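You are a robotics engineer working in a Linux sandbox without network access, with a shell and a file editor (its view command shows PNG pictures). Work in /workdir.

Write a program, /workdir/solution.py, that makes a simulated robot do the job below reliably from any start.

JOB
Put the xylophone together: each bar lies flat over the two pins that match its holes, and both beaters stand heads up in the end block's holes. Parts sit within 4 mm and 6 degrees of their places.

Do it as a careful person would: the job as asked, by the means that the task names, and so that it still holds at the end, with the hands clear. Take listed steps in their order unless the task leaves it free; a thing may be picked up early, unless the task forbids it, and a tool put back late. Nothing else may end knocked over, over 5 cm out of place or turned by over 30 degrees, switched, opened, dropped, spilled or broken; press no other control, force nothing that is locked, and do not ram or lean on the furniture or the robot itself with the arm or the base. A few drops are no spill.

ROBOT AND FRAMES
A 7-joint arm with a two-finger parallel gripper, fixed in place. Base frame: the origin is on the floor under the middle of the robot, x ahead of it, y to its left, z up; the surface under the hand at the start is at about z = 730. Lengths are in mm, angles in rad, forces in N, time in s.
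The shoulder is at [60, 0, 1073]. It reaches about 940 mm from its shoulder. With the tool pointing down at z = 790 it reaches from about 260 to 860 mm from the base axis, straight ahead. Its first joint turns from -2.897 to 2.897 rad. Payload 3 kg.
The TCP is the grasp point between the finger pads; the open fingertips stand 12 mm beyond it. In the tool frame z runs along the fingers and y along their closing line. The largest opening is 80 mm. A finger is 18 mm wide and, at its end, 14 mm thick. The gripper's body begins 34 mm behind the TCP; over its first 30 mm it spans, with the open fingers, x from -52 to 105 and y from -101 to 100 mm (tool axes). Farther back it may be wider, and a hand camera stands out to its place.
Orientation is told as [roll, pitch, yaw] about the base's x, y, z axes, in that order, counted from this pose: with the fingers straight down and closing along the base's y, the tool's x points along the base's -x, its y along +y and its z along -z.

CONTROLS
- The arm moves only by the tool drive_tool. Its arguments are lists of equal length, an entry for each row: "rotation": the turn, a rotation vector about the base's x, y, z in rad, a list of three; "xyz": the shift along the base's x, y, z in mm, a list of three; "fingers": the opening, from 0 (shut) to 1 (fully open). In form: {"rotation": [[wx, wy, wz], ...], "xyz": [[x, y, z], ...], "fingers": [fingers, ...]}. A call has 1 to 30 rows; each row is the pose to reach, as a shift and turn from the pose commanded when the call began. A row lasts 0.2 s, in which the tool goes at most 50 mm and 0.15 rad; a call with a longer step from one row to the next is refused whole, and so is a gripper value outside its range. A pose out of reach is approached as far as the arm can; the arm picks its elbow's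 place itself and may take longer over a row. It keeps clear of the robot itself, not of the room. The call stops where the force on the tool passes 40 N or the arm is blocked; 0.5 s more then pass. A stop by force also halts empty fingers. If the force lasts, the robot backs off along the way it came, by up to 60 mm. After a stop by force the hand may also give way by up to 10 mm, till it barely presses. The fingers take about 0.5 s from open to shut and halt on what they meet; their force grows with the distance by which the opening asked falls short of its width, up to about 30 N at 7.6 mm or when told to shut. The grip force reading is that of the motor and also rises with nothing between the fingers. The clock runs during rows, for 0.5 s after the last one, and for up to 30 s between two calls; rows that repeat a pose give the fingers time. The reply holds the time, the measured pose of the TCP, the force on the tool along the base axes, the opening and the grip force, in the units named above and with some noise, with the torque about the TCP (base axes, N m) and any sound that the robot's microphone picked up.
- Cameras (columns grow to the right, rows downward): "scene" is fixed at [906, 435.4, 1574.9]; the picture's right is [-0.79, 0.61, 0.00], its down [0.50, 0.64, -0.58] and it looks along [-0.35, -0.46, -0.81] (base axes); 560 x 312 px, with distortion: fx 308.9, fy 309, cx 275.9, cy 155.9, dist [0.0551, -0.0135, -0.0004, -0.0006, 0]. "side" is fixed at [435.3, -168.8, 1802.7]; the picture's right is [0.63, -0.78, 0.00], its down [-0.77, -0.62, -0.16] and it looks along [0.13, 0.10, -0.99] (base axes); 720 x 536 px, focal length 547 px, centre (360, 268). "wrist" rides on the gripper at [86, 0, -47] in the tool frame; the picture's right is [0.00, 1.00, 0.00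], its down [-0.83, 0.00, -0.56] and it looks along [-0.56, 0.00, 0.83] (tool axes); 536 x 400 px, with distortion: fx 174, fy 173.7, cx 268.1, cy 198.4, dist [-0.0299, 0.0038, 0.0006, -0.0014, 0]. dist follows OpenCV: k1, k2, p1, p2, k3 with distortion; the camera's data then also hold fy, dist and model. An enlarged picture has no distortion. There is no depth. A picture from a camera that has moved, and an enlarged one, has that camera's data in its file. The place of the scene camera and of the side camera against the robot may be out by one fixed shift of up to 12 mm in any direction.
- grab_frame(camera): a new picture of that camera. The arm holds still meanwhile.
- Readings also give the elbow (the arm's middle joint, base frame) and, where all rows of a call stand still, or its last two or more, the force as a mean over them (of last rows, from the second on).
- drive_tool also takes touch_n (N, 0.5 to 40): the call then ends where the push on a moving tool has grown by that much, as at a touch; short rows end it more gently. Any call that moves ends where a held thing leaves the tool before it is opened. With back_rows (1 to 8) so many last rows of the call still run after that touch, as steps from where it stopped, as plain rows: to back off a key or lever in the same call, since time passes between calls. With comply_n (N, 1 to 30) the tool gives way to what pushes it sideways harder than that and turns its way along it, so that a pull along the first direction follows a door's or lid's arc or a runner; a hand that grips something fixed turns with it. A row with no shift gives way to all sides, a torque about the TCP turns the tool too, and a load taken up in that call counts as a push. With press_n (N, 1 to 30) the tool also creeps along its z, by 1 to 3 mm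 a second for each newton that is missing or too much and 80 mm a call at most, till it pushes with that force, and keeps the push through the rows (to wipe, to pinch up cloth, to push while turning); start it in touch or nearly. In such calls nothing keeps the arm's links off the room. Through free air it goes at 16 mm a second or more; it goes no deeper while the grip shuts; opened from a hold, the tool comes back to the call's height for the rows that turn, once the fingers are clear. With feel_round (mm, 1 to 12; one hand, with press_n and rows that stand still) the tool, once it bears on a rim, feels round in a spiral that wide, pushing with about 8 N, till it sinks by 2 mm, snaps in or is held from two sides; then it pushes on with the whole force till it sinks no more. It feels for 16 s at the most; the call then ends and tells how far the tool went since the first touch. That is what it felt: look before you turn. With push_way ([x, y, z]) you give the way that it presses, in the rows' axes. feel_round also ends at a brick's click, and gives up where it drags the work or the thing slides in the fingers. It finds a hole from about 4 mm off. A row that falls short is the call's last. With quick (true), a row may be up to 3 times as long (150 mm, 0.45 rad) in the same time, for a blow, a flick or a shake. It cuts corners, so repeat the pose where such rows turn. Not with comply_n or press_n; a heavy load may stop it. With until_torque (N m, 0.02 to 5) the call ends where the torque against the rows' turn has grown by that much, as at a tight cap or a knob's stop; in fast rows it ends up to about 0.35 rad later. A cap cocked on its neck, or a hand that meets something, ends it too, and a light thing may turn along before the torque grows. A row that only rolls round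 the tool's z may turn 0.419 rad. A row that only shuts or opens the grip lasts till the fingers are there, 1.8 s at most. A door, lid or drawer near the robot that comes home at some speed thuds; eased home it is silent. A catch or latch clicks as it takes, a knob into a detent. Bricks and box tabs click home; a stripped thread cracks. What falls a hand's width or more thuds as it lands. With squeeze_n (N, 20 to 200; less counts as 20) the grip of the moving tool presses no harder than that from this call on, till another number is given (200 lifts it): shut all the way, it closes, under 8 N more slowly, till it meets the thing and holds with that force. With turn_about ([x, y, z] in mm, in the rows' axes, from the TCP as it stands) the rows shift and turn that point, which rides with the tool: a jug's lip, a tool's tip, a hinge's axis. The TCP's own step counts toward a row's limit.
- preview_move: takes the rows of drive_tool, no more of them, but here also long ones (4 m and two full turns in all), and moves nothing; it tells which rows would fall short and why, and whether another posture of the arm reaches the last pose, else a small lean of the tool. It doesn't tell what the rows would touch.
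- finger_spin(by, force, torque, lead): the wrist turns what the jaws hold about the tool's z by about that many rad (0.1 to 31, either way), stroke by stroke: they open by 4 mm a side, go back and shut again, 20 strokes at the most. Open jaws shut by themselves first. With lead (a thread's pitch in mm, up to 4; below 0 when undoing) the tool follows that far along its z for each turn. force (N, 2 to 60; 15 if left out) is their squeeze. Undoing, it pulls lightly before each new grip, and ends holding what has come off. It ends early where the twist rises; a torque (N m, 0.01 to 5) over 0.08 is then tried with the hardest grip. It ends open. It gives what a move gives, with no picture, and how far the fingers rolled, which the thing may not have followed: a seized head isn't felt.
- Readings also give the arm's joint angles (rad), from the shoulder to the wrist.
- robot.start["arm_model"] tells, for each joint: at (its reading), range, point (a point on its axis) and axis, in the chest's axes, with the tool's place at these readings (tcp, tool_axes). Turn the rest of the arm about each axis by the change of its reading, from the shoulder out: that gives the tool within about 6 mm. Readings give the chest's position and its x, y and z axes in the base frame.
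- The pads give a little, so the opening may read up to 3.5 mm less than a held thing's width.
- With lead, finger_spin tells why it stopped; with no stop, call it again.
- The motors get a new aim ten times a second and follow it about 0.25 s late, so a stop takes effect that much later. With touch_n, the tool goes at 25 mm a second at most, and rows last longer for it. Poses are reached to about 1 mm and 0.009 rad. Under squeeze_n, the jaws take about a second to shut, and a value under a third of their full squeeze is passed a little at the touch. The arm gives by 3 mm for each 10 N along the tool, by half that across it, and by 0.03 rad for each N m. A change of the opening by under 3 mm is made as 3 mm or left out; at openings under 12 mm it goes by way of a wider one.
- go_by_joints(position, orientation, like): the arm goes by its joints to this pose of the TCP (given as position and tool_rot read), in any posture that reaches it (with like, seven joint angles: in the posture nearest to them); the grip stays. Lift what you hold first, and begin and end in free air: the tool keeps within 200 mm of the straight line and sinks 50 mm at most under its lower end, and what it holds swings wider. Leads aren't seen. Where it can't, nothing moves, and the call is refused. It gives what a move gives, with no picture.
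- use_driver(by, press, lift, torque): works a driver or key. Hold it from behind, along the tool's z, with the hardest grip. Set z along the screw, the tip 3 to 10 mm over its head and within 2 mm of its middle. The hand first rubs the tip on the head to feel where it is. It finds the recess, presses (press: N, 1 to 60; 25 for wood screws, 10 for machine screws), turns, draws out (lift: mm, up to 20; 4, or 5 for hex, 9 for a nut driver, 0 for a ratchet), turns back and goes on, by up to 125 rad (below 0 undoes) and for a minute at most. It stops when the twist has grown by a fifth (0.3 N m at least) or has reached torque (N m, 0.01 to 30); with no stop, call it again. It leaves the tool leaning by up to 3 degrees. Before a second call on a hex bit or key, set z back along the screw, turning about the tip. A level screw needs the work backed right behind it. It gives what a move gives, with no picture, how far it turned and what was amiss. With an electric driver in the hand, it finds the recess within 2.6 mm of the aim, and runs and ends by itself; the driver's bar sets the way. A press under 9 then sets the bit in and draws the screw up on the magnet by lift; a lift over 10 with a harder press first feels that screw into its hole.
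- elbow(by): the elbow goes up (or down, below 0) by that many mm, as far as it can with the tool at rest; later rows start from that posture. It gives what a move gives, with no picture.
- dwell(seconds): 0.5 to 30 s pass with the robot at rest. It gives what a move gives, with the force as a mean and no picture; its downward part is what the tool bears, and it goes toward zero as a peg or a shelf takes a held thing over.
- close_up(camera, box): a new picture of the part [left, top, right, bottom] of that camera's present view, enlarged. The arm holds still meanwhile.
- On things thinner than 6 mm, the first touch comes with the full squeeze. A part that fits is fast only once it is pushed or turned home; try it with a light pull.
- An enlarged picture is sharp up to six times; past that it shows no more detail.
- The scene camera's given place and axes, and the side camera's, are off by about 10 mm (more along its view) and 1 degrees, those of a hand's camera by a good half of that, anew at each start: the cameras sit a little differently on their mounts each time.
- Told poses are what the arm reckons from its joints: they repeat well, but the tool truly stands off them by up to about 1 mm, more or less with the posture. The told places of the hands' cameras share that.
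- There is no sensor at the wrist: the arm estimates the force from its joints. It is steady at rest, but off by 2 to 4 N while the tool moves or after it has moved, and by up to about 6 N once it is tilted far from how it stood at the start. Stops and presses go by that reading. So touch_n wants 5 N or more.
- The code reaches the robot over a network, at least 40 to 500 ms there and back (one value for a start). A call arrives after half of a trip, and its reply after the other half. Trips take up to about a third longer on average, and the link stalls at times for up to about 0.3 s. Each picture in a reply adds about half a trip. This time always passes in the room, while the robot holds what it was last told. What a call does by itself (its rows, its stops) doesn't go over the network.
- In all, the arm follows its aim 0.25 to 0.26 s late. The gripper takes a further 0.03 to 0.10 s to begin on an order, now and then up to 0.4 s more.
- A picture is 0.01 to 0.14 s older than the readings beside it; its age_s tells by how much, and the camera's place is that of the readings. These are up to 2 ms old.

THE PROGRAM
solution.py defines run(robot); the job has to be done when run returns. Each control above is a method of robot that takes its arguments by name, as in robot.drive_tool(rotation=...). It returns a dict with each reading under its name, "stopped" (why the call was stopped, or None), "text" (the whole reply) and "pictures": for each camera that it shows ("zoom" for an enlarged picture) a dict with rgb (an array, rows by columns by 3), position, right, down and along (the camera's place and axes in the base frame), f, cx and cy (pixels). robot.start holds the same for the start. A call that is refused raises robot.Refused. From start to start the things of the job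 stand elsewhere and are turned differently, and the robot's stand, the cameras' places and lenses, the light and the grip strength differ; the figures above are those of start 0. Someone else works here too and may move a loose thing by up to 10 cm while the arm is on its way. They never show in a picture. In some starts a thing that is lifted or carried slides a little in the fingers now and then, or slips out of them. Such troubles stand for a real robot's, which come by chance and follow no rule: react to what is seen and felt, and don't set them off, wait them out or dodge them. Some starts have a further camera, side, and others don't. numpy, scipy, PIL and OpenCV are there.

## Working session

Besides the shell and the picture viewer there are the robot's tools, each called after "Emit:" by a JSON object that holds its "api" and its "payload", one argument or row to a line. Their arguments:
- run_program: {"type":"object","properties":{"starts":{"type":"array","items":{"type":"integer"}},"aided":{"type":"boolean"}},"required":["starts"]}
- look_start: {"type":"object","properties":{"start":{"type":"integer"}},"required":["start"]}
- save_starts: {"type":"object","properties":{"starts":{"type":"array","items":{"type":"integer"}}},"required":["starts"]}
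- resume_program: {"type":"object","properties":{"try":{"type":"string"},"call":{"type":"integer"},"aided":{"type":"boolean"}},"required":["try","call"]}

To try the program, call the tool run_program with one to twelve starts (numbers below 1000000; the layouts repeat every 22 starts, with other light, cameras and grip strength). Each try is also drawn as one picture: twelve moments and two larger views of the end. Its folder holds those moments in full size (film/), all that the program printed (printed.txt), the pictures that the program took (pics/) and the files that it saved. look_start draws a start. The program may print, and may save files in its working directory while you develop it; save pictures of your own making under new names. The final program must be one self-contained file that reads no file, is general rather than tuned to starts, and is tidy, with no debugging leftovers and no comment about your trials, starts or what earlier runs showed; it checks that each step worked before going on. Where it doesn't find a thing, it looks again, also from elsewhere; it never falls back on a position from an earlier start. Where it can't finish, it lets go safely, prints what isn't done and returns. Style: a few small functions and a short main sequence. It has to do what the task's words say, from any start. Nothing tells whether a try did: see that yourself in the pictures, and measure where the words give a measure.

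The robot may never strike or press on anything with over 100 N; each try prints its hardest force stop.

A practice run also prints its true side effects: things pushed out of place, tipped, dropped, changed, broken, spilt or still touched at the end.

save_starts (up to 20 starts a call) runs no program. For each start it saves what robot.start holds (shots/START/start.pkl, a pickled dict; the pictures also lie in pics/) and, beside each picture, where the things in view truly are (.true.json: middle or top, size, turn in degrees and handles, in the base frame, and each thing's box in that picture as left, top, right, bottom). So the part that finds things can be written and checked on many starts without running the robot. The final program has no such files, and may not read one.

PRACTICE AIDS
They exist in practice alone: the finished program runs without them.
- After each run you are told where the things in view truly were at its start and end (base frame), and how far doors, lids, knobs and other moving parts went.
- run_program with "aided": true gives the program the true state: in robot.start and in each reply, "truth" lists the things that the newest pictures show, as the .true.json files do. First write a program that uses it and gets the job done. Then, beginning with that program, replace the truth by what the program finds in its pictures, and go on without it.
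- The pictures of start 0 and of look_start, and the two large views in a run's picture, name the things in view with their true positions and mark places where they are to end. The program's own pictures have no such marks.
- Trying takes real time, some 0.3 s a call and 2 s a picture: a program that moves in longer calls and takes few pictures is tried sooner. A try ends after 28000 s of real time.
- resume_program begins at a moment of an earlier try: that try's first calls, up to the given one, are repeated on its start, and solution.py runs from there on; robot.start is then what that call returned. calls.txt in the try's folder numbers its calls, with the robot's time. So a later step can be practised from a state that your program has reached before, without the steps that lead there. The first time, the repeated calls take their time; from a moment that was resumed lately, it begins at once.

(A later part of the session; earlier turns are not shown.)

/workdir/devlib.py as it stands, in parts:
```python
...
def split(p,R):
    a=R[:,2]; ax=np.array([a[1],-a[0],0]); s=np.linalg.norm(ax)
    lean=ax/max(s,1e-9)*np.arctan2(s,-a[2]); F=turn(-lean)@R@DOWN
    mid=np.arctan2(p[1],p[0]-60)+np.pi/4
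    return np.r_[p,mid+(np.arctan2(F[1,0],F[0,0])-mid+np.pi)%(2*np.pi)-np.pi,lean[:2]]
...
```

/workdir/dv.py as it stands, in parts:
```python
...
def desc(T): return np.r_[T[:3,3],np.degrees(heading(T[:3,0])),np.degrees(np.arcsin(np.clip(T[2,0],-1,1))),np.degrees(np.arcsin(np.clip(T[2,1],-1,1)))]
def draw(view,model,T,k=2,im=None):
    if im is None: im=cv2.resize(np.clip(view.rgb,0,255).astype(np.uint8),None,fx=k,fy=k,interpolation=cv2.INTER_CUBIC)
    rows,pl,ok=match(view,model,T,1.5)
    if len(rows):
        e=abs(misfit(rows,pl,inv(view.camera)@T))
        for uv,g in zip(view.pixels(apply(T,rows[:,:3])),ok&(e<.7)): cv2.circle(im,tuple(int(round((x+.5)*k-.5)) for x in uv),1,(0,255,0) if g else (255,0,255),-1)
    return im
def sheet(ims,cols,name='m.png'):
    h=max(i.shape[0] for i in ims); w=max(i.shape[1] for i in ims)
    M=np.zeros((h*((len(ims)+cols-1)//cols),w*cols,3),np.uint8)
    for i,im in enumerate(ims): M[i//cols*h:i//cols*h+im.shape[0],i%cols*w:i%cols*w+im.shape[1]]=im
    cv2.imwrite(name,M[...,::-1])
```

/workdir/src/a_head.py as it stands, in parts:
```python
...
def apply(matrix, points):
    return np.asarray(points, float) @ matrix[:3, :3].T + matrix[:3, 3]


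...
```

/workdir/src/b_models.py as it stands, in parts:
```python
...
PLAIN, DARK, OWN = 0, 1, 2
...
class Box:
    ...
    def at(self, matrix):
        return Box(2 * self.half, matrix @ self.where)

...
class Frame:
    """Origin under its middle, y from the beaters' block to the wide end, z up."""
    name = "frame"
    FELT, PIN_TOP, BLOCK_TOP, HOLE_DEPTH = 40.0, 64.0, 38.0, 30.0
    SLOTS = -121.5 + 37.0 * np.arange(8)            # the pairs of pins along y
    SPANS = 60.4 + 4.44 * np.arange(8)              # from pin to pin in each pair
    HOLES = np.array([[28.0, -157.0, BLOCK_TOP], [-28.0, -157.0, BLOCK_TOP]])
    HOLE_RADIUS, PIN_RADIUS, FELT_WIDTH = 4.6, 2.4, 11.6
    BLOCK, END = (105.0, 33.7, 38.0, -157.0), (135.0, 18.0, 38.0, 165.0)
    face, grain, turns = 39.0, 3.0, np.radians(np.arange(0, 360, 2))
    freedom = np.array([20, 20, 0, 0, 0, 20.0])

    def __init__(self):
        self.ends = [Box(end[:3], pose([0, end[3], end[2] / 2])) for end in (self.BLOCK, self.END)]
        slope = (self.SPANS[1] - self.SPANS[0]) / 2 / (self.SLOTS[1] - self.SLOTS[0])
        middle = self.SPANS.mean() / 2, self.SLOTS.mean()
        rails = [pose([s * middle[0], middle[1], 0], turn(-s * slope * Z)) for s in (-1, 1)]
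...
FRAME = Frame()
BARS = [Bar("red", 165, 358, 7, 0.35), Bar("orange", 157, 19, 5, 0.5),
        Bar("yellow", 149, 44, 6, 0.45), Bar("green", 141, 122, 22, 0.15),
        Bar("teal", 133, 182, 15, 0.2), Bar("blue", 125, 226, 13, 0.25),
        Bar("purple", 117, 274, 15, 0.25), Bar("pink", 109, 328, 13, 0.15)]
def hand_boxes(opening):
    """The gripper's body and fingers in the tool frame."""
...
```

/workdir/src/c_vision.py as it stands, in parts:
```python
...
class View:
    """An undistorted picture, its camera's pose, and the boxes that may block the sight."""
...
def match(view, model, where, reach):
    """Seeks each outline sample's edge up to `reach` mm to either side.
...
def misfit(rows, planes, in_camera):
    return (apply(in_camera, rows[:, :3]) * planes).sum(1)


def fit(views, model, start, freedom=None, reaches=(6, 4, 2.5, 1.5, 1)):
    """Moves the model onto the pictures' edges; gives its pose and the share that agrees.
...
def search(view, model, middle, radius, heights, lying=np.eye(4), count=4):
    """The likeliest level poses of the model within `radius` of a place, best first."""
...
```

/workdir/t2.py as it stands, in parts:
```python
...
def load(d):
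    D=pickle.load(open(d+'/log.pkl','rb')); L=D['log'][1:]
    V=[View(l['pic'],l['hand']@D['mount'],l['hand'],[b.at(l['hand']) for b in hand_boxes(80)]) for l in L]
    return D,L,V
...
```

```bash
cd /workdir; cat dv.py t1.py t2.py vlog.py mont.py; tail -n 80 solution.py; ls runs runs/008_start0 shots/0 shots/0/pics
```

```text
import sys,glob,json,pickle,time,numpy as np,cv2
exec(''.join(open(f).read() for f in sorted(glob.glob('/workdir/src/*.py'))))
np.set_printoptions(precision=2,suppress=True,linewidth=200)
def undist(p):
    p=dict(p)
    if 'dist' in p:
        K=np.array([[p['f'],0,p['cx']],[0,p['fy'],p['cy']],[0,0,1]]); K2=K.copy(); K2[1,1]=p['f']
        p['rgb']=cv2.undistort(p['rgb'],K,np.array(p['dist']),None,K2)
    return p
def desc(T): return np.r_[T[:3,3],np.degrees(heading(T[:3,0])),np.degrees(np.arcsin(np.clip(T[2,0],-1,1))),np.degrees(np.arcsin(np.clip(T[2,1],-1,1)))]
def draw(view,model,T,k=2,im=None):
    if im is None: im=cv2.resize(np.clip(view.rgb,0,255).astype(np.uint8),None,fx=k,fy=k,interpolation=cv2.INTER_CUBIC)
    rows,pl,ok=match(view,model,T,1.5)
    if len(rows):
        e=abs(misfit(rows,pl,inv(view.camera)@T))
        for uv,g in zip(view.pixels(apply(T,rows[:,:3])),ok&(e<.7)): cv2.circle(im,tuple(int(round((x+.5)*k-.5)) for x in uv),1,(0,255,0) if g else (255,0,255),-1)
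    return im
def sheet(ims,cols,name='m.png'):
    h=max(i.shape[0] for i in ims); w=max(i.shape[1] for i in ims)
    M=np.zeros((h*((len(ims)+cols-1)//cols),w*cols,3),np.uint8)
    for i,im in enumerate(ims): M[i//cols*h:i//cols*h+im.shape[0],i%cols*w:i%cols*w+im.shape[1]]=im
    cv2.imwrite(name,M[...,::-1])
from dv import *
tr={}
for s in range(22):
    st=pickle.load(open(f'shots/{s}/start.pkl','rb'))
    th=[t for f in glob.glob(f'shots/{s}/pics/*.true.json') for t in json.load(open(f))['things'] if t['name']=='red xylophone bar'][0]
    yaw=np.radians(th['yaw']+90); c=np.array(th['centre'])+turn(yaw*Z)@[80,-295,0]
    out=[]
    for cam in st['pictures']:
        p=undist(st['pictures'][cam]); v=View(p,camera_pose(p))
        if cam=='wrist':
            H=pose(st['position'],Rotation.from_euler('xyz',st['tool_rot']).as_matrix()@FINGERS_DOWN); v.screens=[b.at(H) for b in hand_boxes(80)]
        t=time.time(); g=search(v,FRAME,np.array([350,0,0.]),700,[742],count=2)
        out.append(f'{cam} {desc(g[0])[:2]-c[:2]} {np.degrees(wrap(heading(g[0][:3,0])-yaw)):.0f} ({time.time()-t:.1f}s)')
    print(s,*out,flush=True)
from dv import *
def load(d):
    D=pickle.load(open(d+'/log.pkl','rb')); L=D['log'][1:]
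    V=[View(l['pic'],l['hand']@D['mount'],l['hand'],[b.at(l['hand']) for b in hand_boxes(80)]) for l in L]
    return D,L,V
if __name__=='__main__':
  out={}
  for s in (0,2,6,20):
    D,L,V=load(f'runs/008_start{s}')
    tm=np.array([np.r_[(inv(l['hand'])@camera_pose(l['pic']))[:3,3],1000*turn_between(D['mount'],inv(l['hand'])@camera_pose(l['pic']))] for l in L])
    print(s,'told mount',D['mount'][:3,3],tm.mean(0),tm.std(0))
    S=[];t=time.time()
    for v in V[:9]:
        best=max((fit([v],FRAME,g,[20]*6,(8,6,4,2.5,1.5)) for g in search(v,FRAME,D['g'][:3,3],50,[727,742,757],count=1)),key=lambda r:r[1])
        S.append(best[0]); print('  ',desc(best[0]),round(best[1],2))
    m,F=calibrate(V[:9],S,D['mount'])
    print(' mount',m[:3,3],1000*turn_between(D['mount'],m),'frame',desc(F),round(time.time()-t,1))
    for v in V[:9]:
        w,a=fit([v],FRAME,F,[20,20,20,0,0,20],(2,1.5,1)); print('   ',desc(inv(F)@w)[:4],round(a,2))
    for v in V: v.camera=v.hand@m
    out[s]=(V,m,F)
  pickle.dump({s:([v.__dict__|{'screens':[]} for v in V],m,F) for s,(V,m,F) in out.items()},open('cal.pkl','wb'))
  V,m,F=out[2]; sheet([draw(V[i],FRAME,F) for i in (1,3,6,7)],2)
import pickle,numpy as np,cv2,sys
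L=pickle.load(open(sys.argv[1]+'/log.pkl','rb'))
sub=[l for l in L if len(sys.argv)<3 or any(l['tag'].startswith(t) for t in sys.argv[2:])]
M=np.zeros((400*((len(sub)+3)//4),536*4,3),np.uint8)
for i,l in enumerate(sub):
    im=l['pic']['rgb'].copy(); k=min(536/im.shape[1],400/im.shape[0]); im=cv2.resize(im,None,fx=k,fy=k); cv2.putText(im,l['tag'],(5,20),0,.7,(255,255,0),2)
    M[i//4*400:i//4*400+im.shape[0],i%4*536:i%4*536+im.shape[1]]=im
cv2.imwrite('m.png',M[...,::-1])
import sys
from PIL import Image, ImageDraw
out=sys.argv[1]; cols=int(sys.argv[2]); fs=sys.argv[3:]
ims=[Image.open(f).convert('RGB') for f in fs]
w=max(i.size[0] for i in ims); h=max(i.size[1] for i in ims)
M=Image.new('RGB',(w*cols,h*((len(ims)+cols-1)//cols)))
for i,im in enumerate(ims):
    ImageDraw.Draw(im).text((3,3),fs[i].split('/')[-1],fill=(255,255,0))
    M.paste(im,((i%cols)*w,(i//cols)*h))
M.save(out)
                self.aim = self.hand
                return False
            # The reckoned aim is drawn toward the measured pose, so that it cannot drift.
            last = rows[-1]
            self.aim = pose(0.7 * last[:3, 3] + 0.3 * self.hand[:3, 3],
                            turn(0.3 * turn_between(last, self.hand)) @ last[:3, :3])
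        return True

    def move(self, *goals, stride=30):
        poses = [self.aim]
        for goal in goals:
            poses += path(poses[-1], goal, stride)
        if not self.drive(poses[1:] + poses[-1:]):
            raise Trouble(self.state["stopped"] or "a pose is out of reach")

    def feel_to(self, goal, stride=4, force=7):
        """Goes toward the goal till something is touched; gives the way that is left."""
        self.drive(path(self.aim, goal, stride) + [goal], touch_n=force)
        return norm((goal - self.hand)[:3, 3])

    def grip(self, opening):
        self.opening = opening
        self.drive([self.aim] * 3)

    def facing(self, target, axes, distance, angle=0.35):
        """The hand's pose that has the target that far from the camera, leaned to stay in reach."""
        seen_at = self.mount[:3, 3] + distance * np.array([-np.sin(angle), 0, np.cos(angle)])
        outward = unit(np.cross(target - SHOULDER, Z))
        for lean in np.arange(0, 1.0, 0.05):
            leaned = turn(lean * outward) @ axes
            hand = pose(target - leaned @ seen_at, leaned)
            if stretch(hand) < -10:
                break
        return hand

    def look(self, points=None, screens=()):
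        """A picture of the hand camera, enlarged to the points if they are given."""
        height, width = self.lens["rgb"].shape[:2]
        size = np.array([width, height])
        low, high = np.zeros(2), size
        if points is not None:
            pixels = View(self.lens, self.hand @ self.mount).pixels(points).clip(0, size)
            middle = (pixels.min(0) + pixels.max(0)) / 2
            half = size / 2 * np.clip((np.ptp(pixels, axis=0) + 24) / size, 0.2, 1).max()
            middle = middle.clip(half, size - half)
            low, high = middle - half, middle + half
        box = [int(round(edge)) for edge in (*low, *high)]
        picture = self.robot.close_up(camera="wrist", box=box)["pictures"]["zoom"]
        hand = self.hand
        own = [box.at(hand) for box in hand_boxes(self.width)]
        return View(picture, hand @ self.mount, hand, own + list(screens))

    def look_from_room(self, camera):
        height, width = self.robot.start["pictures"][camera]["rgb"].shape[:2]
        picture = self.robot.close_up(camera=camera, box=[0, 0, width, height])["pictures"]["zoom"]
        return View(picture, camera_pose(picture))


import pickle
def run(robot):
    arm=Arm(robot); log=[]
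    cu=robot.close_up
    class R:
        start=robot.start
        def __getattr__(s,n): return getattr(robot,n)
        def close_up(s,**k):
            r=cu(**k); log.append(dict(pic=r['pictures']['zoom'],hand=arm.hand,width=arm.width,truth=r.get('truth'),state={k:v for k,v in arm.state.items() if k!='pictures'})); return r
    arm.robot=R()
    v=arm.look_from_room('scene'); g=search(v,FRAME,np.array([350,0,0.]),700,[742],count=1)[0]
    h=heading(g[:3,3]-SHOULDER); c=apply(g,40*Z)
    arm.move(arm.facing(c,attitude(h),250),stride=42); v=arm.look()
    g=search(v,FRAME,c,120,[730,742,754],count=1)[0]; g,sc=fit([v],FRAME,g,[20]*6,(8,6,4,2.5,1.5)); print(g[:3,3],sc)
    g=pose([*g[:2,3],742],turn(heading(g[:3,0])*Z)); h=heading(g[:3,0]); H=turn(h*Z)
    for y,yaw,lean,d,ang in ((-70,1.57,(0,0,0),150,.35),(-80,0,(.5,0,0),170,.35),(-80,0,(0,0,0),130,.35),(0,0,(0,-.45,0),190,.35),(0,0,(0,.35,0),170,.35),(80,0,(0,0,0),130,.35),(80,0,(-.5,0,0),170,.35),(70,-1.57,(0,0,0),150,.35)):
        arm.move(arm.facing(apply(g,[0,y,40]),attitude(h+yaw,H@lean),d,ang),stride=42)
        arm.look(apply(g,[[sx*70,np.clip(y+sy*130,-180,180),40] for sx in(-1,1) for sy in (-1,1)]))
    for y in (295,-295):
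        arm.move(arm.facing(apply(g,[-20,y,20]),attitude(h),200,.3),stride=42); arm.look(apply(g,[[-20+sx*160,y+sy*130,20] for sx in(-1,1) for sy in (-1,1)])); arm.look()
        arm.move(arm.facing(apply(g,[116,y,20]),attitude(h),130,.3),stride=42); arm.look(apply(g,[[116+sx*30,y+sy*100,20] for sx in(-1,1) for sy in (-1,1)]))
    pickle.dump(dict(log=log,g=g,mount=arm.mount),open('log.pkl','wb'))
runs:
003_start0
004_start0
005_start0
006_start0
007_start0
008_start0
008_start2
008_start20
008_start6

runs/008_start0:
calls.txt
film
film.png
log.pkl
pics
printed.txt
solution.py

shots/0:
pics
start.pkl

shots/0/pics:
000_scene.json
000_scene.png
000_scene.true.json
000_side.json
000_side.png
000_side.true.json
000_wrist.json
000_wrist.png
000_wrist.true.json
```

```bash
cd /workdir; cat shots/0/pics/000_scene.true.json | head -c 3500; echo; ls start0/pics; cat devlib.py | head -60
```

```text
{"time_s": 0.0, "things": [{"name": "red xylophone bar", "centre": [597.0, 215.0, 755.0], "size": [165.0, 25.0, 13.0], "yaw": -90.0, "tilt": 0, "foot_top_z": [749.0, 762.0], "box": [282, 200, 328, 251]}, {"name": "orange xylophone bar", "centre": [662.0, -375.0, 755.0], "size": [157.0, 25.0, 13.0], "yaw": -90.0, "tilt": 0, "foot_top_z": [749.0, 762.0], "box": [167, 96, 195, 127]}, {"name": "yellow xylophone bar", "centre": [727.0, 215.0, 755.0], "size": [149.0, 25.0, 13.0], "yaw": -90.0, "tilt": 0, "foot_top_z": [749.0, 762.0], "box": [246, 228, 289, 280]}, {"name": "green xylophone bar", "centre": [532.0, -375.0, 755.0], "size": [141.0, 25.0, 13.0], "yaw": -90.0, "tilt": 0, "foot_top_z": [749.0, 762.0], "box": [200, 84, 226, 110]}, {"name": "teal xylophone bar", "centre": [727.0, -375.0, 755.0], "size": [133.0, 25.0, 13.0], "yaw": -90.0, "tilt": 0, "foot_top_z": [749.0, 762.0],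 "box": [152, 106, 177, 134]}, {"name": "blue xylophone bar", "centre": [532.0, 215.0, 755.0], "size": [125.0, 25.0, 13.0], "yaw": -90.0, "tilt": 0, "foot_top_z": [749.0, 762.0], "box": [304, 193, 340, 231]}, {"name": "purple xylophone bar", "centre": [597.0, -375.0, 755.0], "size": [117.0, 25.0, 13.0], "yaw": -90.0, "tilt": 0, "foot_top_z": [749.0, 762.0], "box": [186, 92, 209, 115]}, {"name": "pink xylophone bar", "centre": [662.0, 215.0, 755.0], "size": [109.0, 25.0, 13.0], "yaw": -90.0, "tilt": 0, "foot_top_z": [749.0, 762.0], "box": [270, 220, 303, 258]}, {"name": "xylophone beater", "centre": [793.0, 205.0, 762.0], "size": [22.0, 21.0, 159.0], "yaw": 0.0, "tilt": 90, "foot_top_z": [749.0, 775.0], "box": [226, 240, 265, 293]}, {"name": "xylophone beater", "centre": [793.0, -365.0, 762.0], "size": [22.0, 21.0, 159.0], "yaw": 180.0, "tilt": 90, "foot_top_z": [749.0, 775.0], "box": [134, 114, 158, 145]}, {"name": "xylophone frame", "centre": [677.0, -80.0, 774.0], "size": [348.0, 135.0, 64.0], "yaw": -90.0, "tilt": 0, "foot_top_z": [742.0, 805.0], "box": [179, 123, 274, 224]}, {"name": "plywood board", "centre": [657.0, -80.0, 746.0], "size": [800.0, 300.0, 33.0], "yaw": -90.0, "tilt": 0, "foot_top_z": [730.0, 763.0], "box": [129, 81, 353, 312]}]}
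000_scene.json
000_scene.png
000_side.json
000_side.png
000_wrist.json
000_wrist.png
import numpy as np, pickle, cv2
from scipy.spatial.transform import Rotation as Ro
DOWN=np.diag([-1.,1,-1])
def turn(w): return Ro.from_rotvec(w).as_matrix()
def attitude(yaw,lean=(0,0)): return turn([lean[0],lean[1],0])@turn([0,0,yaw])@DOWN
def split(p,R):
    a=R[:,2]; ax=np.array([a[1],-a[0],0]); s=np.linalg.norm(ax)
    lean=ax/max(s,1e-9)*np.arctan2(s,-a[2]); F=turn(-lean)@R@DOWN
    mid=np.arctan2(p[1],p[0]-60)+np.pi/4
    return np.r_[p,mid+(np.arctan2(F[1,0],F[0,0])-mid+np.pi)%(2*np.pi)-np.pi,lean[:2]]
class Arm:
    def __init__(s,robot): s.robot=robot; s.r=robot.start; s.f=1.; s.log=[]; s.ap,s.aR=s.p,s.R
    @property
    def p(s): return np.array(s.r['position'])
    @property
    def R(s): return Ro.from_euler('xyz',s.r['tool_rot']).as_matrix()@DOWN
    def go(s,p=None,R=None,f=None,step=40,**kw):
        p=s.ap if p is None else np.array(p,float); R=s.aR if R is None else R
        if f is not None: s.f=f
        a,b=split(s.ap,s.aR),split(p,R)
        n=int(max(np.linalg.norm(b[:3]-a[:3])/step,(abs(b[3]-a[3])+np.linalg.norm(b[4:]-a[4:]))/.13))+1
        ks=list(np.arange(1,n+1)/n)+[1]
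        for i in range(0,len(ks),20):
            q=[a+(b-a)*k for k in ks[i:i+20]]
            s.r=s.robot.drive_tool(rotation=[Ro.from_matrix(attitude(x[3],x[4:])@s.aR.T).as_rotvec().tolist() for x in q],xyz=[(x[:3]-s.ap).tolist() for x in q],fingers=[s.f]*len(q),**kw)
            if s.r['stopped'] or 'out of reach' in s.r['text']: print('!!',s.r['stopped'],s.r.get('out of reach, approached as far as the arm can')); s.ap,s.aR=s.p,s.R; return False
            s.ap,s.aR=q[-1][:3],attitude(q[-1][3],q[-1][4:]); e=Ro.from_matrix(s.R@s.aR.T).as_rotvec(); print('   err',np.round(s.p-s.ap,1),np.round(e*1000)); s.ap=s.ap+.3*(s.p-s.ap); s.aR=turn(.3*e)@s.aR
        return True
    def fine(s,p,R):
        for i in range(3):
            s.go(p,R); e=np.linalg.norm(s.p-p); w=Ro.from_matrix(R@s.R.T).magnitude()
            print('  fine',i,np.round(s.p-p,1),round(w,4))
            if e<.3 and w<.004: break
    def grip(s,f,**kw):
        s.f=f; s.r=s.robot.drive_tool(rotation=[[0,0,0]]*3,xyz=[[0,0,0]]*3,fingers=[f]*3,**kw); s.say('grip')
    def say(s,t): print(t,*[s.r[k] for k in ('time','position','tool_rot','contact_force','gripper_width','gripper_force','joint angles','stopped')])
    def pic(s,box,tag,camera='wrist'):
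        r=s.robot.close_up(camera=camera,box=box)
        s.log.append(dict(tag=tag,pic=r['pictures']['zoom'],truth=r.get('truth'),state={k:v for k,v in s.r.items() if k!='pictures'}))
        pickle.dump(s.log,open('log.pkl','wb'))
    def zoom(s,P,size,tag):
        C=s.p+s.R@[85.6,.8,-47]; A=s.R@np.array([[0,1,0],[-.827,0,-.562],[-.562,0,.827]]).T
        q=A.T@(np.array(P)-C); u=268+174*q[0]/q[2]; v=198+174*q[1]/q[2]
        h=np.clip(size/2*174/q[2],34,199); w=h*1.34
        u=np.clip(u,w,536-w); v=np.clip(v,h,400-h)
        s.pic([int(u-w),int(v-h),int(u+w),int(v+h)],tag)
```

View /workdir/start0/pics/000_side.png

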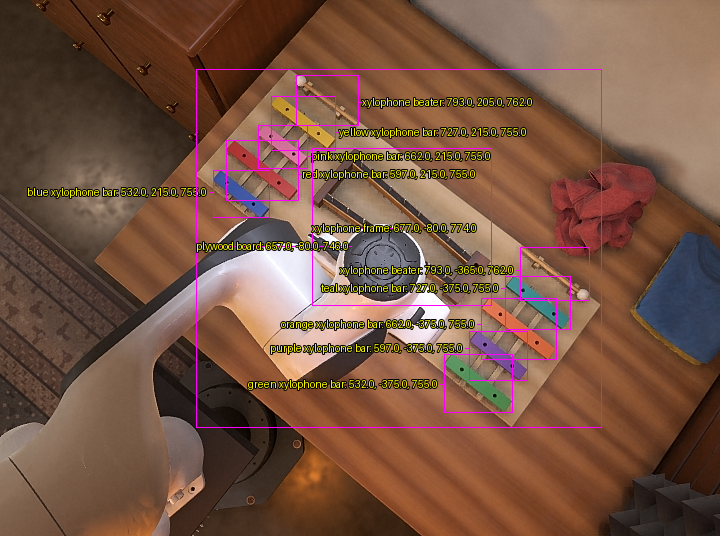

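```bash
cd /workdir; cat > t3.py <<'EOF'
from dv import *
def loadcal():
    C=pickle.load(open('cal.pkl','rb')); out={}
    for s,(vs,m,F) in C.items():
        V=[]
        for d in vs:
            v=View.__new__(View); v.__dict__.update(d); v.screens=[b.at(v.hand) for b in hand_boxes(80)]; V.append(v)
        out[s]=(V,m,F)
    return out
if __name__=='__main__':
  C=loadcal()
  G={}
  for s,(V,m,F) in C.items():
    for v in V[:9]:
        rows,pl,ok=match(v,FRAME,F,1.5)
        n=pl@(inv(v.camera)@F)[:3,:3]  # normal in frame coords
        e=misfit(rows,pl,inv(v.camera)@F)
        for r,nn,ee,o in zip(rows,n,e,ok):
            if not o: continue
            p=r[:3]
            if abs(r[5])>.9 and r[9]==PLAIN:
                i=np.argmin([norm((p-q)[:2]) for q in FRAME.pins]); key=('pin',i//2,i%2); extra=nn@r[6:9]
            elif min(norm(p-h) for h in FRAME.HOLES)<5: key=('hole',int(np.sign(p[0]))); extra=nn@r[6:9]
            elif p[2]>37.9 and abs(p[1])<155 and abs(r[4])>.9 and abs(r[4])<.9999: key=('felt',int(np.sign(p[0])),int(np.sign(r[6])),round(p[2]),int(np.sign(p[1]-8))); extra=0
            else:
                ax=np.argmax(abs(r[3:6])); key=('box',int(np.sign(p[1])),'xyz'[ax],tuple(np.round(np.delete(p,ax),1).tolist())); extra=0
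            G.setdefault(key,[]).append((s,*nn,extra,ee))
  for k in sorted(G,key=str):
    A=np.array(G[k]); 
    if len(A)<30: continue
    J=A[:,1:5].copy()
    if k[0]=='pin': J[:,2]=0
    r=least_squares(lambda x:np.r_[J@x+A[:,5],.3*x],np.zeros(4),loss='cauchy',f_scale=.3)
    print(k,len(A),r.x,'rms',round(float(np.median(abs(J@r.x+A[:,5]))),2))
EOF
python t3.py
```

```text
('box', -1, 'x', (-140.2, 38.0)) 88 [ 0.    0.39 -0.03  0.  ] rms 0.39
('box', -1, 'x', (-173.8, 38.0)) 608 [ 0.   -0.26 -0.4   0.  ] rms 0.16
('box', -1, 'y', (-52.5, 38.0)) 112 [-0.17  0.   -0.56  0.  ] rms 0.11
('box', -1, 'y', (52.5, 38.0)) 337 [ 0.02  0.   -0.36  0.  ] rms 0.12
('box', -1, 'z', (-52.5, -140.2)) 152 [ 0.01 -0.2   0.    0.  ] rms 0.16
('box', -1, 'z', (-52.5, -173.8)) 51 [-0.08  0.58  0.    0.  ] rms 0.17
('box', -1, 'z', (52.5, -140.2)) 219 [-0.3   0.04  0.    0.  ] rms 0.22
('box', 1, 'x', (156.0, 38.0)) 72 [0.   0.59 0.52 0.  ] rms 0.15
('box', 1, 'x', (174.0, 38.0)) 733 [ 0.   -0.38 -0.14  0.  ] rms 0.2
('box', 1, 'y', (-67.5, 38.0)) 74 [-0.5  0.  -2.4  0. ] rms 0.12
('box', 1, 'y', (67.5, 38.0)) 178 [-0.2   0.   -0.79  0.  ] rms 0.22
('box', 1, 'z', (-67.5, 156.0)) 124 [0.12 0.91 0.   0.  ] rms 0.19
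('box', 1, 'z', (67.5, 156.0)) 209 [-0.74  0.89  0.    0.  ] rms 0.24
('felt', -1, -1, 38, -1) 462 [0.09 0.01 0.15 0.  ] rms 0.15
('felt', -1, -1, 38, 1) 407 [0.01 0.   0.26 0.  ] rms 0.15
('felt', -1, -1, 40, -1) 351 [0.18 0.01 0.78 0.  ] rms 0.11
('felt', -1, -1, 40, 1) 353 [-0.   -0.    0.02  0.  ] rms 0.12
('felt', -1, 1, 38, -1) 278 [0.3  0.02 1.72 0.  ] rms 0.09
('felt', -1, 1, 38, 1) 264 [0.26 0.01 1.48 0.  ] rms 0.1
('felt', -1, 1, 40, -1) 527 [0.02 0.   0.16 0.  ] rms 0.16
('felt', -1, 1, 40, 1) 520 [-0.05 -0.    0.32  0.  ] rms 0.15
('felt', 1, -1, 38, -1) 854 [ 0.1  -0.01  0.12  0.  ] rms 0.15
('felt', 1, -1, 38, 1) 839 [ 0.09 -0.01  0.1   0.  ] rms 0.22
('felt', 1, 1, 40, -1) 841 [-0.14  0.01  0.56  0.  ] rms 0.2
('felt', 1, 1, 40, 1) 789 [-0.23  0.01  0.64  0.  ] rms 0.2
('hole', -1) 540 [-0.13 -0.02 -0.11 -0.06] rms 0.14
('hole', 1) 635 [-0.   -0.05 -0.15 -0.14] rms 0.17
('pin', np.int64(0), np.int64(0)) 72 [-0.21  0.25  0.   -0.09] rms 0.3
('pin', np.int64(0), np.int64(1)) 165 [ 0.05  0.03  0.   -0.12] rms 0.38
('pin', np.int64(1), np.int64(0)) 127 [ 0.02 -0.18  0.    0.11] rms 0.19
('pin', np.int64(1), np.int64(1)) 188 [-0.19 -0.08  0.   -0.  ] rms 0.24
('pin', np.int64(2), np.int64(0)) 144 [ 0.01 -0.18  0.    0.1 ] rms 0.16
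('pin', np.int64(2), np.int64(1)) 198 [-0.3  -0.05  0.   -0.02] rms 0.2
('pin', np.int64(3), np.int64(0)) 168 [0.01 0.02 0.   0.14] rms 0.2
('pin', np.int64(3), np.int64(1)) 186 [-0.35  0.    0.    0.  ] rms 0.18
('pin', np.int64(4), np.int64(0)) 162 [-0.01  0.06  0.    0.12] rms 0.19
('pin', np.int64(4), np.int64(1)) 190 [-0.31  0.05 -0.   -0.06] rms 0.23
('pin', np.int64(5), np.int64(0)) 163 [ 0.    0.2  -0.    0.06] rms 0.2
('pin', np.int64(5), np.int64(1)) 215 [-0.29  0.13  0.   -0.09] rms 0.29
('pin', np.int64(6), np.int64(0)) 77 [-0.01  0.51  0.    0.05] rms 0.19
('pin', np.int64(6), np.int64(1)) 177 [-0.29  0.23  0.   -0.05] rms 0.26
('pin', np.int64(7), np.int64(0)) 104 [-0.16  0.26  0.    0.1 ] rms 0.25
('pin', np.int64(7), np.int64(1)) 168 [-0.23  0.26  0.   -0.07] rms 0.37
```

```bash
cd /workdir; sed -i 's/BLOCK, END = (105.0, 33.7, 38.0, -157.0), (135.0, 18.0, 38.0, 165.0)/BLOCK, END = (104.8, 33.6, 37.7, -157.0), (134.5, 17.2, 37.7, 165.3)/; s/SLOTS = -121.5 + 37.0/SLOTS = -121.4 + 37.0/; s/SPANS = 60.4 + 4.44/SPANS = 60.2 + 4.44/' src/b_models.py
cat > t4.py <<'EOF'
from t3 import *
C=loadcal()
ims=[]
for s,(V,m,F) in C.items():
    tr=[t for f in glob.glob(f'shots/{s}/pics/*.true.json') for t in json.load(open(f))['things']]
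    for vi in (9,10,12,13):
        v=V[vi]; im=None
        for b in BARS:
            c=np.array([t for t in tr if t['name'].startswith(b.name.split()[0]+' xyl')][0]['centre'])
            if (apply(inv(F),c)[1]>0)!=(vi<11): continue
            t=time.time()
            gs=search(v,b,apply(F,[-20,295 if vi<11 else -295,0]),200,[755.4],count=2)
            R=[fit([v],b,g,[20,20,20,0,0,20]) for g in gs]
            print(s,vi,b.name,*[f'{desc(T)[:3]-c} {desc(T)[3]:.1f} {a:.2f} |' for T,a in R],round(time.time()-t,1))
            im=draw(v,b,R[0][0],im=im)
        if s==2: ims.append(im)
sheet(ims,2)
EOF
python t4.py
```

```text
0 9 red bar [0.94 0.2  1.8 ] 90.0 1.00 | [  0.95 -39.27   1.14] 90.0 0.42 | 0.8
0 9 yellow bar [2.56 0.15 1.22] 90.1 0.86 | [  5.04 -40.64  -2.45] 90.0 0.37 | 0.8
0 9 blue bar [195.85   6.59   3.56] 89.9 0.38 | [195.97  -5.8    3.32] 90.0 0.32 | 0.7
0 9 pink bar [1.85 0.39 0.16] 89.8 0.78 | [ 66.22 -10.4    2.89] 90.0 0.34 | 0.7
0 10 red bar [0.88 0.18 1.74] 90.1 1.00 | [  0.95 -39.67   1.8 ] 90.1 0.42 | 0.7
0 10 yellow bar [2.08 0.09 1.57] 90.2 0.86 | [  3.11 -37.33   0.23] 90.2 0.39 | 0.7
0 10 blue bar [196.56  -6.06   2.25] 90.1 0.56 | [65.88 11.27  1.71] 90.1 0.70 | 0.7
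0 10 pink bar [ 1.93  0.33 -0.65] 89.8 0.81 | [-64.11  15.97   0.45] 90.1 0.68 | 0.7
0 12 orange bar [ 0.23 -0.43  4.  ] 89.7 0.75 | [ 43.98 118.45   5.68] 0.0 0.25 | 0.7
0 12 green bar [182.64  -0.14 -19.12] 89.9 0.29 | [204.73  -0.05 -10.26] 89.8 0.81 | 0.7
0 12 teal bar [ 2.37 -0.16  0.38] 89.9 0.85 | [  3.2  -29.65  -1.02] 89.9 0.41 | 0.7
0 12 purple bar [ 0.48 -0.11 -1.49] 90.5 0.81 | [132.72   8.29  -0.12] 89.9 0.49 | 0.7
0 13 orange bar [ 0.33 -0.2   3.79] 89.6 0.74 | [ 43.74 118.61   5.58] 0.0 0.26 | 0.8
0 13 green bar [204.77   0.04 -10.22] 89.7 0.73 | [131.04   4.04   2.5 ] 89.8 0.59 | 0.8
0 13 teal bar [2.31 0.04 0.58] 89.8 0.84 | [ 41.65  19.52 -54.97] 90.0 0.50 | 0.8
0 13 purple bar [ 0.52  2.23 -9.55] 90.0 0.77 | [131.36   7.58   2.02] 89.9 0.50 | 0.7
2 9 red bar [-0.68 -0.03 -0.27] 90.2 1.00 | [-0.85 44.13 -0.53] 90.2 0.43 | 0.8
2 9 yellow bar [ 0.63  0.38 -1.3 ] 90.1 1.00 | [ 0.85 35.68 -1.67] 90.1 0.38 | 0.7
2 9 blue bar [176.57   0.32  22.84] 90.0 0.46 | [ 138.11 -102.61   25.46] -0.1 0.27 | 0.7
2 9 pink bar [ 0.    0.07 -1.79] 90.1 0.95 | [-65.58 -16.08  -2.91] 90.2 0.68 | 0.6
2 10 red bar [-0.76 -0.02 -0.41] 90.2 1.00 | [-0.91 44.01 -0.46] 90.2 0.43 | 0.8
2 10 yellow bar [ 0.3   0.37 -0.95] 90.1 0.93 | [ 0.49 37.32 -1.28] 90.0 0.40 | 0.7
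2 10 blue bar [176.01   0.32  27.63] 87.9 0.31 | [ 140.59 -124.06   -4.74] -0.0 0.28 | 0.7
2 10 pink bar [-0.25  0.14 -1.76] 90.0 0.82 | [-65.71 -16.19  -3.62] 90.1 0.68 | 0.7
2 12 orange bar [-0.44  0.65 -0.16] 89.9 1.00 | [ -1.59 -36.25   2.6 ] 89.9 0.41 | 0.7
2 12 green bar [130.17   5.38  -1.36] 90.0 0.65 | [194.77   5.03   0.44] 90.0 0.56 | 0.7
2 12 teal bar [ 0.07  0.71 -0.32] 90.0 0.87 | [-1.88 33.53  2.2 ] 90.1 0.28 | 0.7
2 12 purple bar [-0.26  0.93 -3.33] 90.2 0.83 | [112.9    0.43  21.46] 90.0 0.60 | 0.7
2 13 orange bar [-0.8   0.45  0.32] 89.9 0.99 | [ -1.88 -36.04   3.05] 90.0 0.42 | 0.7
2 13 green bar [129.72  -3.69  -0.68] 90.0 0.68 | [173.41  -9.81  -6.17] 90.0 0.27 | 0.8
2 13 teal bar [ 0.05  0.72 -0.58] 89.8 0.86 | [-0.62 26.6   0.41] 89.8 0.31 | 0.8
2 13 purple bar [-0.7   0.84 -3.35] 89.9 0.86 | [112.65   0.41  21.37] 89.8 0.58 | 0.7
6 9 red bar [-0.28 -0.69  0.79] 134.9 1.00 | [-23.66  22.73   0.2 ] 134.9 0.43 | 0.8
6 9 yellow bar [ 0.33 -0.23 -0.12] 134.9 1.00 | [-19.75  21.22  -1.52] 135.0 0.40 | 0.7
6 9 blue bar [144.13 133.43  -1.64] 134.9 0.65 | [166.75  28.57  34.35] 45.0 0.26 | 0.7
6 9 pink bar [ 0.33 -0.22 -0.84] 134.9 0.91 | [ 23.18  -8.77 -26.57] 135.0 0.39 | 0.7
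6 10 red bar [ 0.04 -0.76  0.81] 134.8 0.96 | [-23.35  22.75   0.21] 134.9 0.41 | 0.8
6 10 yellow bar [ 0.73 -0.08 -0.03] 135.0 0.98 | [ 24.28 -22.14  -1.47] 135.1 0.39 | 0.7
6 10 blue bar [130.53 147.81  -1.74] 135.1 0.41 | [298.46 -16.17 -23.73] 131.5 0.34 | 0.7
6 10 pink bar [ 0.69 -0.25 -0.82] 135.1 0.89 | [ 23.96 -10.06 -24.51] 135.3 0.36 | 0.7
6 12 orange bar [ 0.13 -0.41 -0.55] 135.0 0.95 | [ 21.88 -22.21  -0.46] 135.0 0.40 | 0.8
6 12 green bar [134.84 130.94 -30.83] 135.1 0.32 | [88.82 94.89 -0.51] 134.9 0.67 | 0.8
6 12 teal bar [ 0.44 -0.09 -0.54] 134.8 0.80 | [ -2.65  62.6  -57.27] 134.9 0.41 | 0.7
6 12 purple bar [-0.39 -0.45  0.26] 134.9 1.00 | [ 25.47 -26.6   -3.23] 135.1 0.38 | 0.7
6 13 orange bar [-0.   -0.43 -0.23] 135.0 0.93 | [ 23.63 -24.7    1.24] 135.0 0.40 | 0.8
6 13 green bar [133.17 129.09 -27.14] 135.3 0.32 | [94.73 88.44  0.69] 134.9 0.68 | 0.7
6 13 teal bar [ 0.3  -0.23 -0.5 ] 134.9 0.76 | [-17.45  26.38  -8.99] 134.9 0.29 | 0.7
6 13 purple bar [-0.48 -0.58  0.36] 135.0 1.00 | [ 24.32 -25.38   0.21] 135.1 0.38 | 0.6
20 9 red bar [-0.58  0.25  0.52] 90.0 1.00 | [-0.58 45.94  1.08] 90.0 0.42 | 0.8
20 9 yellow bar [ 0.44  0.2  -0.22] 90.1 0.99 | [  1.83 -39.96  -2.39] 90.1 0.38 | 0.7
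20 9 blue bar [-3.59  1.33  3.02] 90.0 0.90 | [196.15   7.45  -1.6 ] 90.1 0.46 | 0.7
20 9 pink bar [ 0.34  0.37 -1.59] 89.7 0.82 | [64.9  10.66  0.6 ] 90.0 0.40 | 0.6
20 10 red bar [-0.67  0.21  0.32] 90.0 1.00 | [-0.7  46.56  0.04] 90.0 0.42 | 0.8
20 10 yellow bar [ 0.94  0.19 -1.32] 90.1 0.84 | [  4.38 -41.9   -6.25] 90.2 0.35 | 0.7
20 10 blue bar [-3.04  0.08  5.06] 90.1 0.86 | [197.53   8.04  -4.62] 90.1 0.33 | 0.7
20 10 pink bar [ 0.34  0.43 -1.95] 89.6 0.72 | [64.56 10.66  0.87] 90.1 0.34 | 0.6
20 12 orange bar [-0.37  0.08  1.89] 89.9 0.82 | [ -2.99 -33.39  12.33] 90.4 0.39 | 0.7
20 12 green bar [203.12   0.58 -12.38] 89.8 0.98 | [138.12  -7.62 -21.75] 89.9 0.56 | 0.8
20 12 teal bar [ 2.27  1.04 -3.8 ] 90.0 0.71 | [ 44.41  49.5  -66.47] 89.8 0.41 | 0.8
20 12 purple bar [-0.32  0.52 -0.03] 90.0 1.00 | [130.9   -7.87  -0.96] 90.1 0.52 | 0.7
20 13 orange bar [-0.57  0.12  1.96] 89.9 0.79 | [ -3.17 -33.37  12.62] 90.1 0.38 | 0.8
20 13 green bar [203.33   0.57 -12.57] 90.2 0.77 | [137.74  -7.63 -20.96] 89.9 0.56 | 0.8
20 13 teal bar [ 2.71  1.23 -4.55] 90.4 0.65 | [ 43.54  49.33 -65.74] 90.2 0.40 | 0.7
20 13 purple bar [-0.37  0.46 -0.1 ] 90.0 1.00 | [131.45  -8.05  -1.81] 90.1 0.50 | 0.7
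```

View /workdir/m.png

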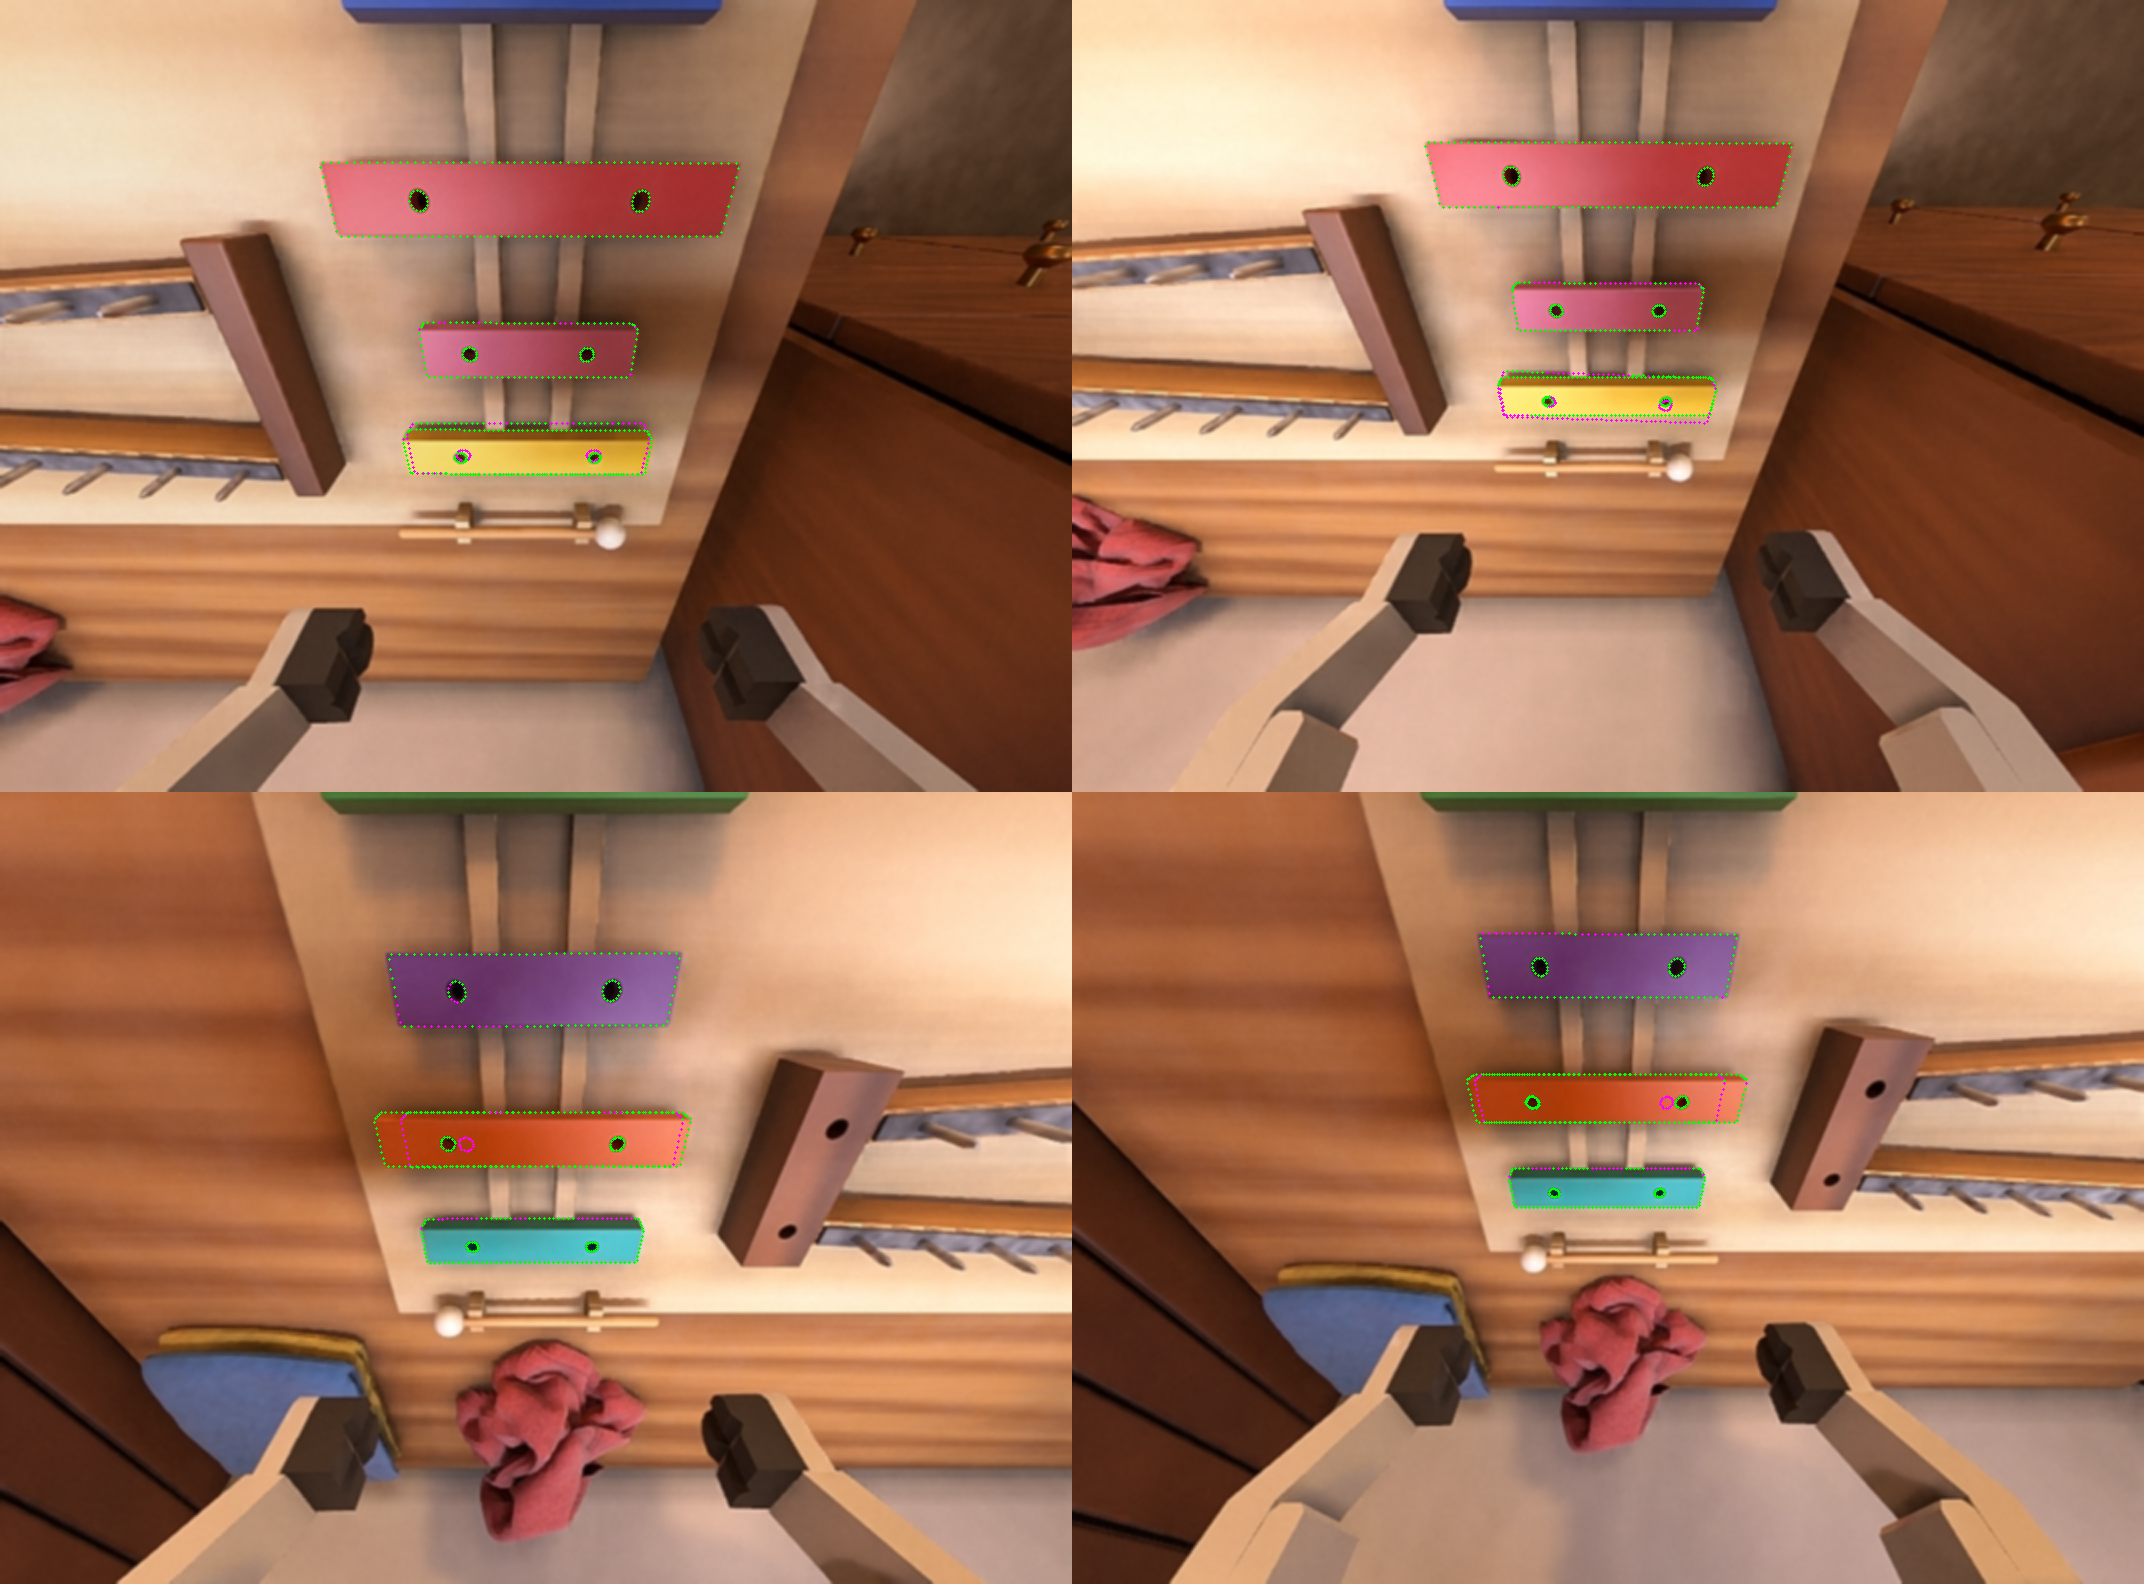

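```bash
cd /workdir; python vlog.py runs/007_start0; python - <<'EOF'
import pickle
for r in ('006','007'):
  for i,l in enumerate(pickle.load(open(f'/workdir/runs/{r}_start0/log.pkl','rb'))): print(r,i,l['tag'],l['state']['position'],l['state']['tool_rot'],l['state']['gripper_width'],round(l['pic']['f']))
EOF
```

```text
006 0 padL [559.7, 0.9, 899.8] [0.0, 0.0, 0.0] 80.1 952
006 1 padR [559.7, 0.9, 899.8] [0.0, 0.0, 0.0] 80.1 950
006 2 red0 [597.3, 214.3, 850.8] [-0.002, 0.0, -1.569] 44.0 362
006 3 red1 [596.4, 214.5, 765.1] [-0.002, 0.0, -1.569] 24.1 161
006 4 red2 [676.9, 57.4, 825.5] [0.007, 0.002, -0.002] 24.1 220
006 5 red3 [677.0, 57.2, 797.9] [0.0, -0.003, -0.002] 24.1 220
006 6 red4 [677.1, 57.1, 797.7] [-0.007, 0.002, -0.002] 32.2 220
006 7 red5 [677.5, 57.8, 850.0] [0.0, -0.003, -0.002] 32.2 298
006 8 orange0 [661.6, -375.6, 850.1] [0.003, -0.005, 1.571] 44.2 362
006 9 orange1 [661.8, -374.3, 764.6] [0.005, 0.004, 1.571] 24.1 161
006 10 orange2 [677.2, 20.2, 826.3] [-0.005, -0.004, 0.005] 24.1 220
006 11 orange3 [677.2, 20.2, 808.4] [0.0, 0.002, -0.003] 24.1 220
006 12 orange4 [677.1, 20.2, 808.4] [0.0, 0.002, -0.003] 32.2 220
006 13 orange5 [676.5, 20.9, 849.5] [0.0, -0.002, 0.003] 32.2 296
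006 14 bt0 [785.1, 200.5, 841.9] [0.096, 0.002, -1.572] 20.2 349
006 15 bt1 [793.4, 200.2, 762.7] [0.101, -0.005, -1.567] 6.7 161
006 16 bt2 [699.7, 100.1, 899.5] [0.002, -0.003, -1.569] 6.7 220
006 17 bt3 [703.6, -227.5, 920.1] [-0.016, 1.53, -1.583] 6.7 161
006 18 bt4 [700.7, -227.3, 907.6] [0.022, 1.538, -1.546] 6.7 433
006 19 bt5 [700.7, -227.3, 907.6] [0.022, 1.538, -1.546] 6.7 1955
006 20 bt6 [700.7, -227.3, 907.6] [0.022, 1.538, -1.546] 6.7 880
006 21 bt7 [699.2, -226.7, 894.5] [-0.174, 1.541, -1.747] 6.7 433
006 22 bt8 [698.2, -226.4, 893.9] [-0.209, 1.543, -1.778] 23.8 161
007 0 bt2 [640.5, -0.1, 899.8] [0.002, -0.002, -1.571] 6.7 220
007 1 bt4 [704.6, -236.8, 874.1] [-1.29, 1.571, 2.81] 6.7 433
007 2 bt5 [704.6, -236.8, 874.1] [-1.29, 1.571, 2.81] 6.7 3258
007 3 bt6 [704.6, -236.8, 874.1] [-1.29, 1.571, 2.81] 6.7 880
007 4 bt7 [703.4, -236.3, 836.0] [2.314, 1.565, 0.133] 6.7 197
007 5 bt7s [703.4, -236.3, 836.0] [2.314, 1.565, 0.133] 6.7 3258
007 6 bt7c [703.4, -236.3, 836.0] [2.314, 1.565, 0.133] 6.7 880
007 7 bt8 [674.5, -277.9, 836.6] [2.124, 1.567, -0.058] 23.8 161
```

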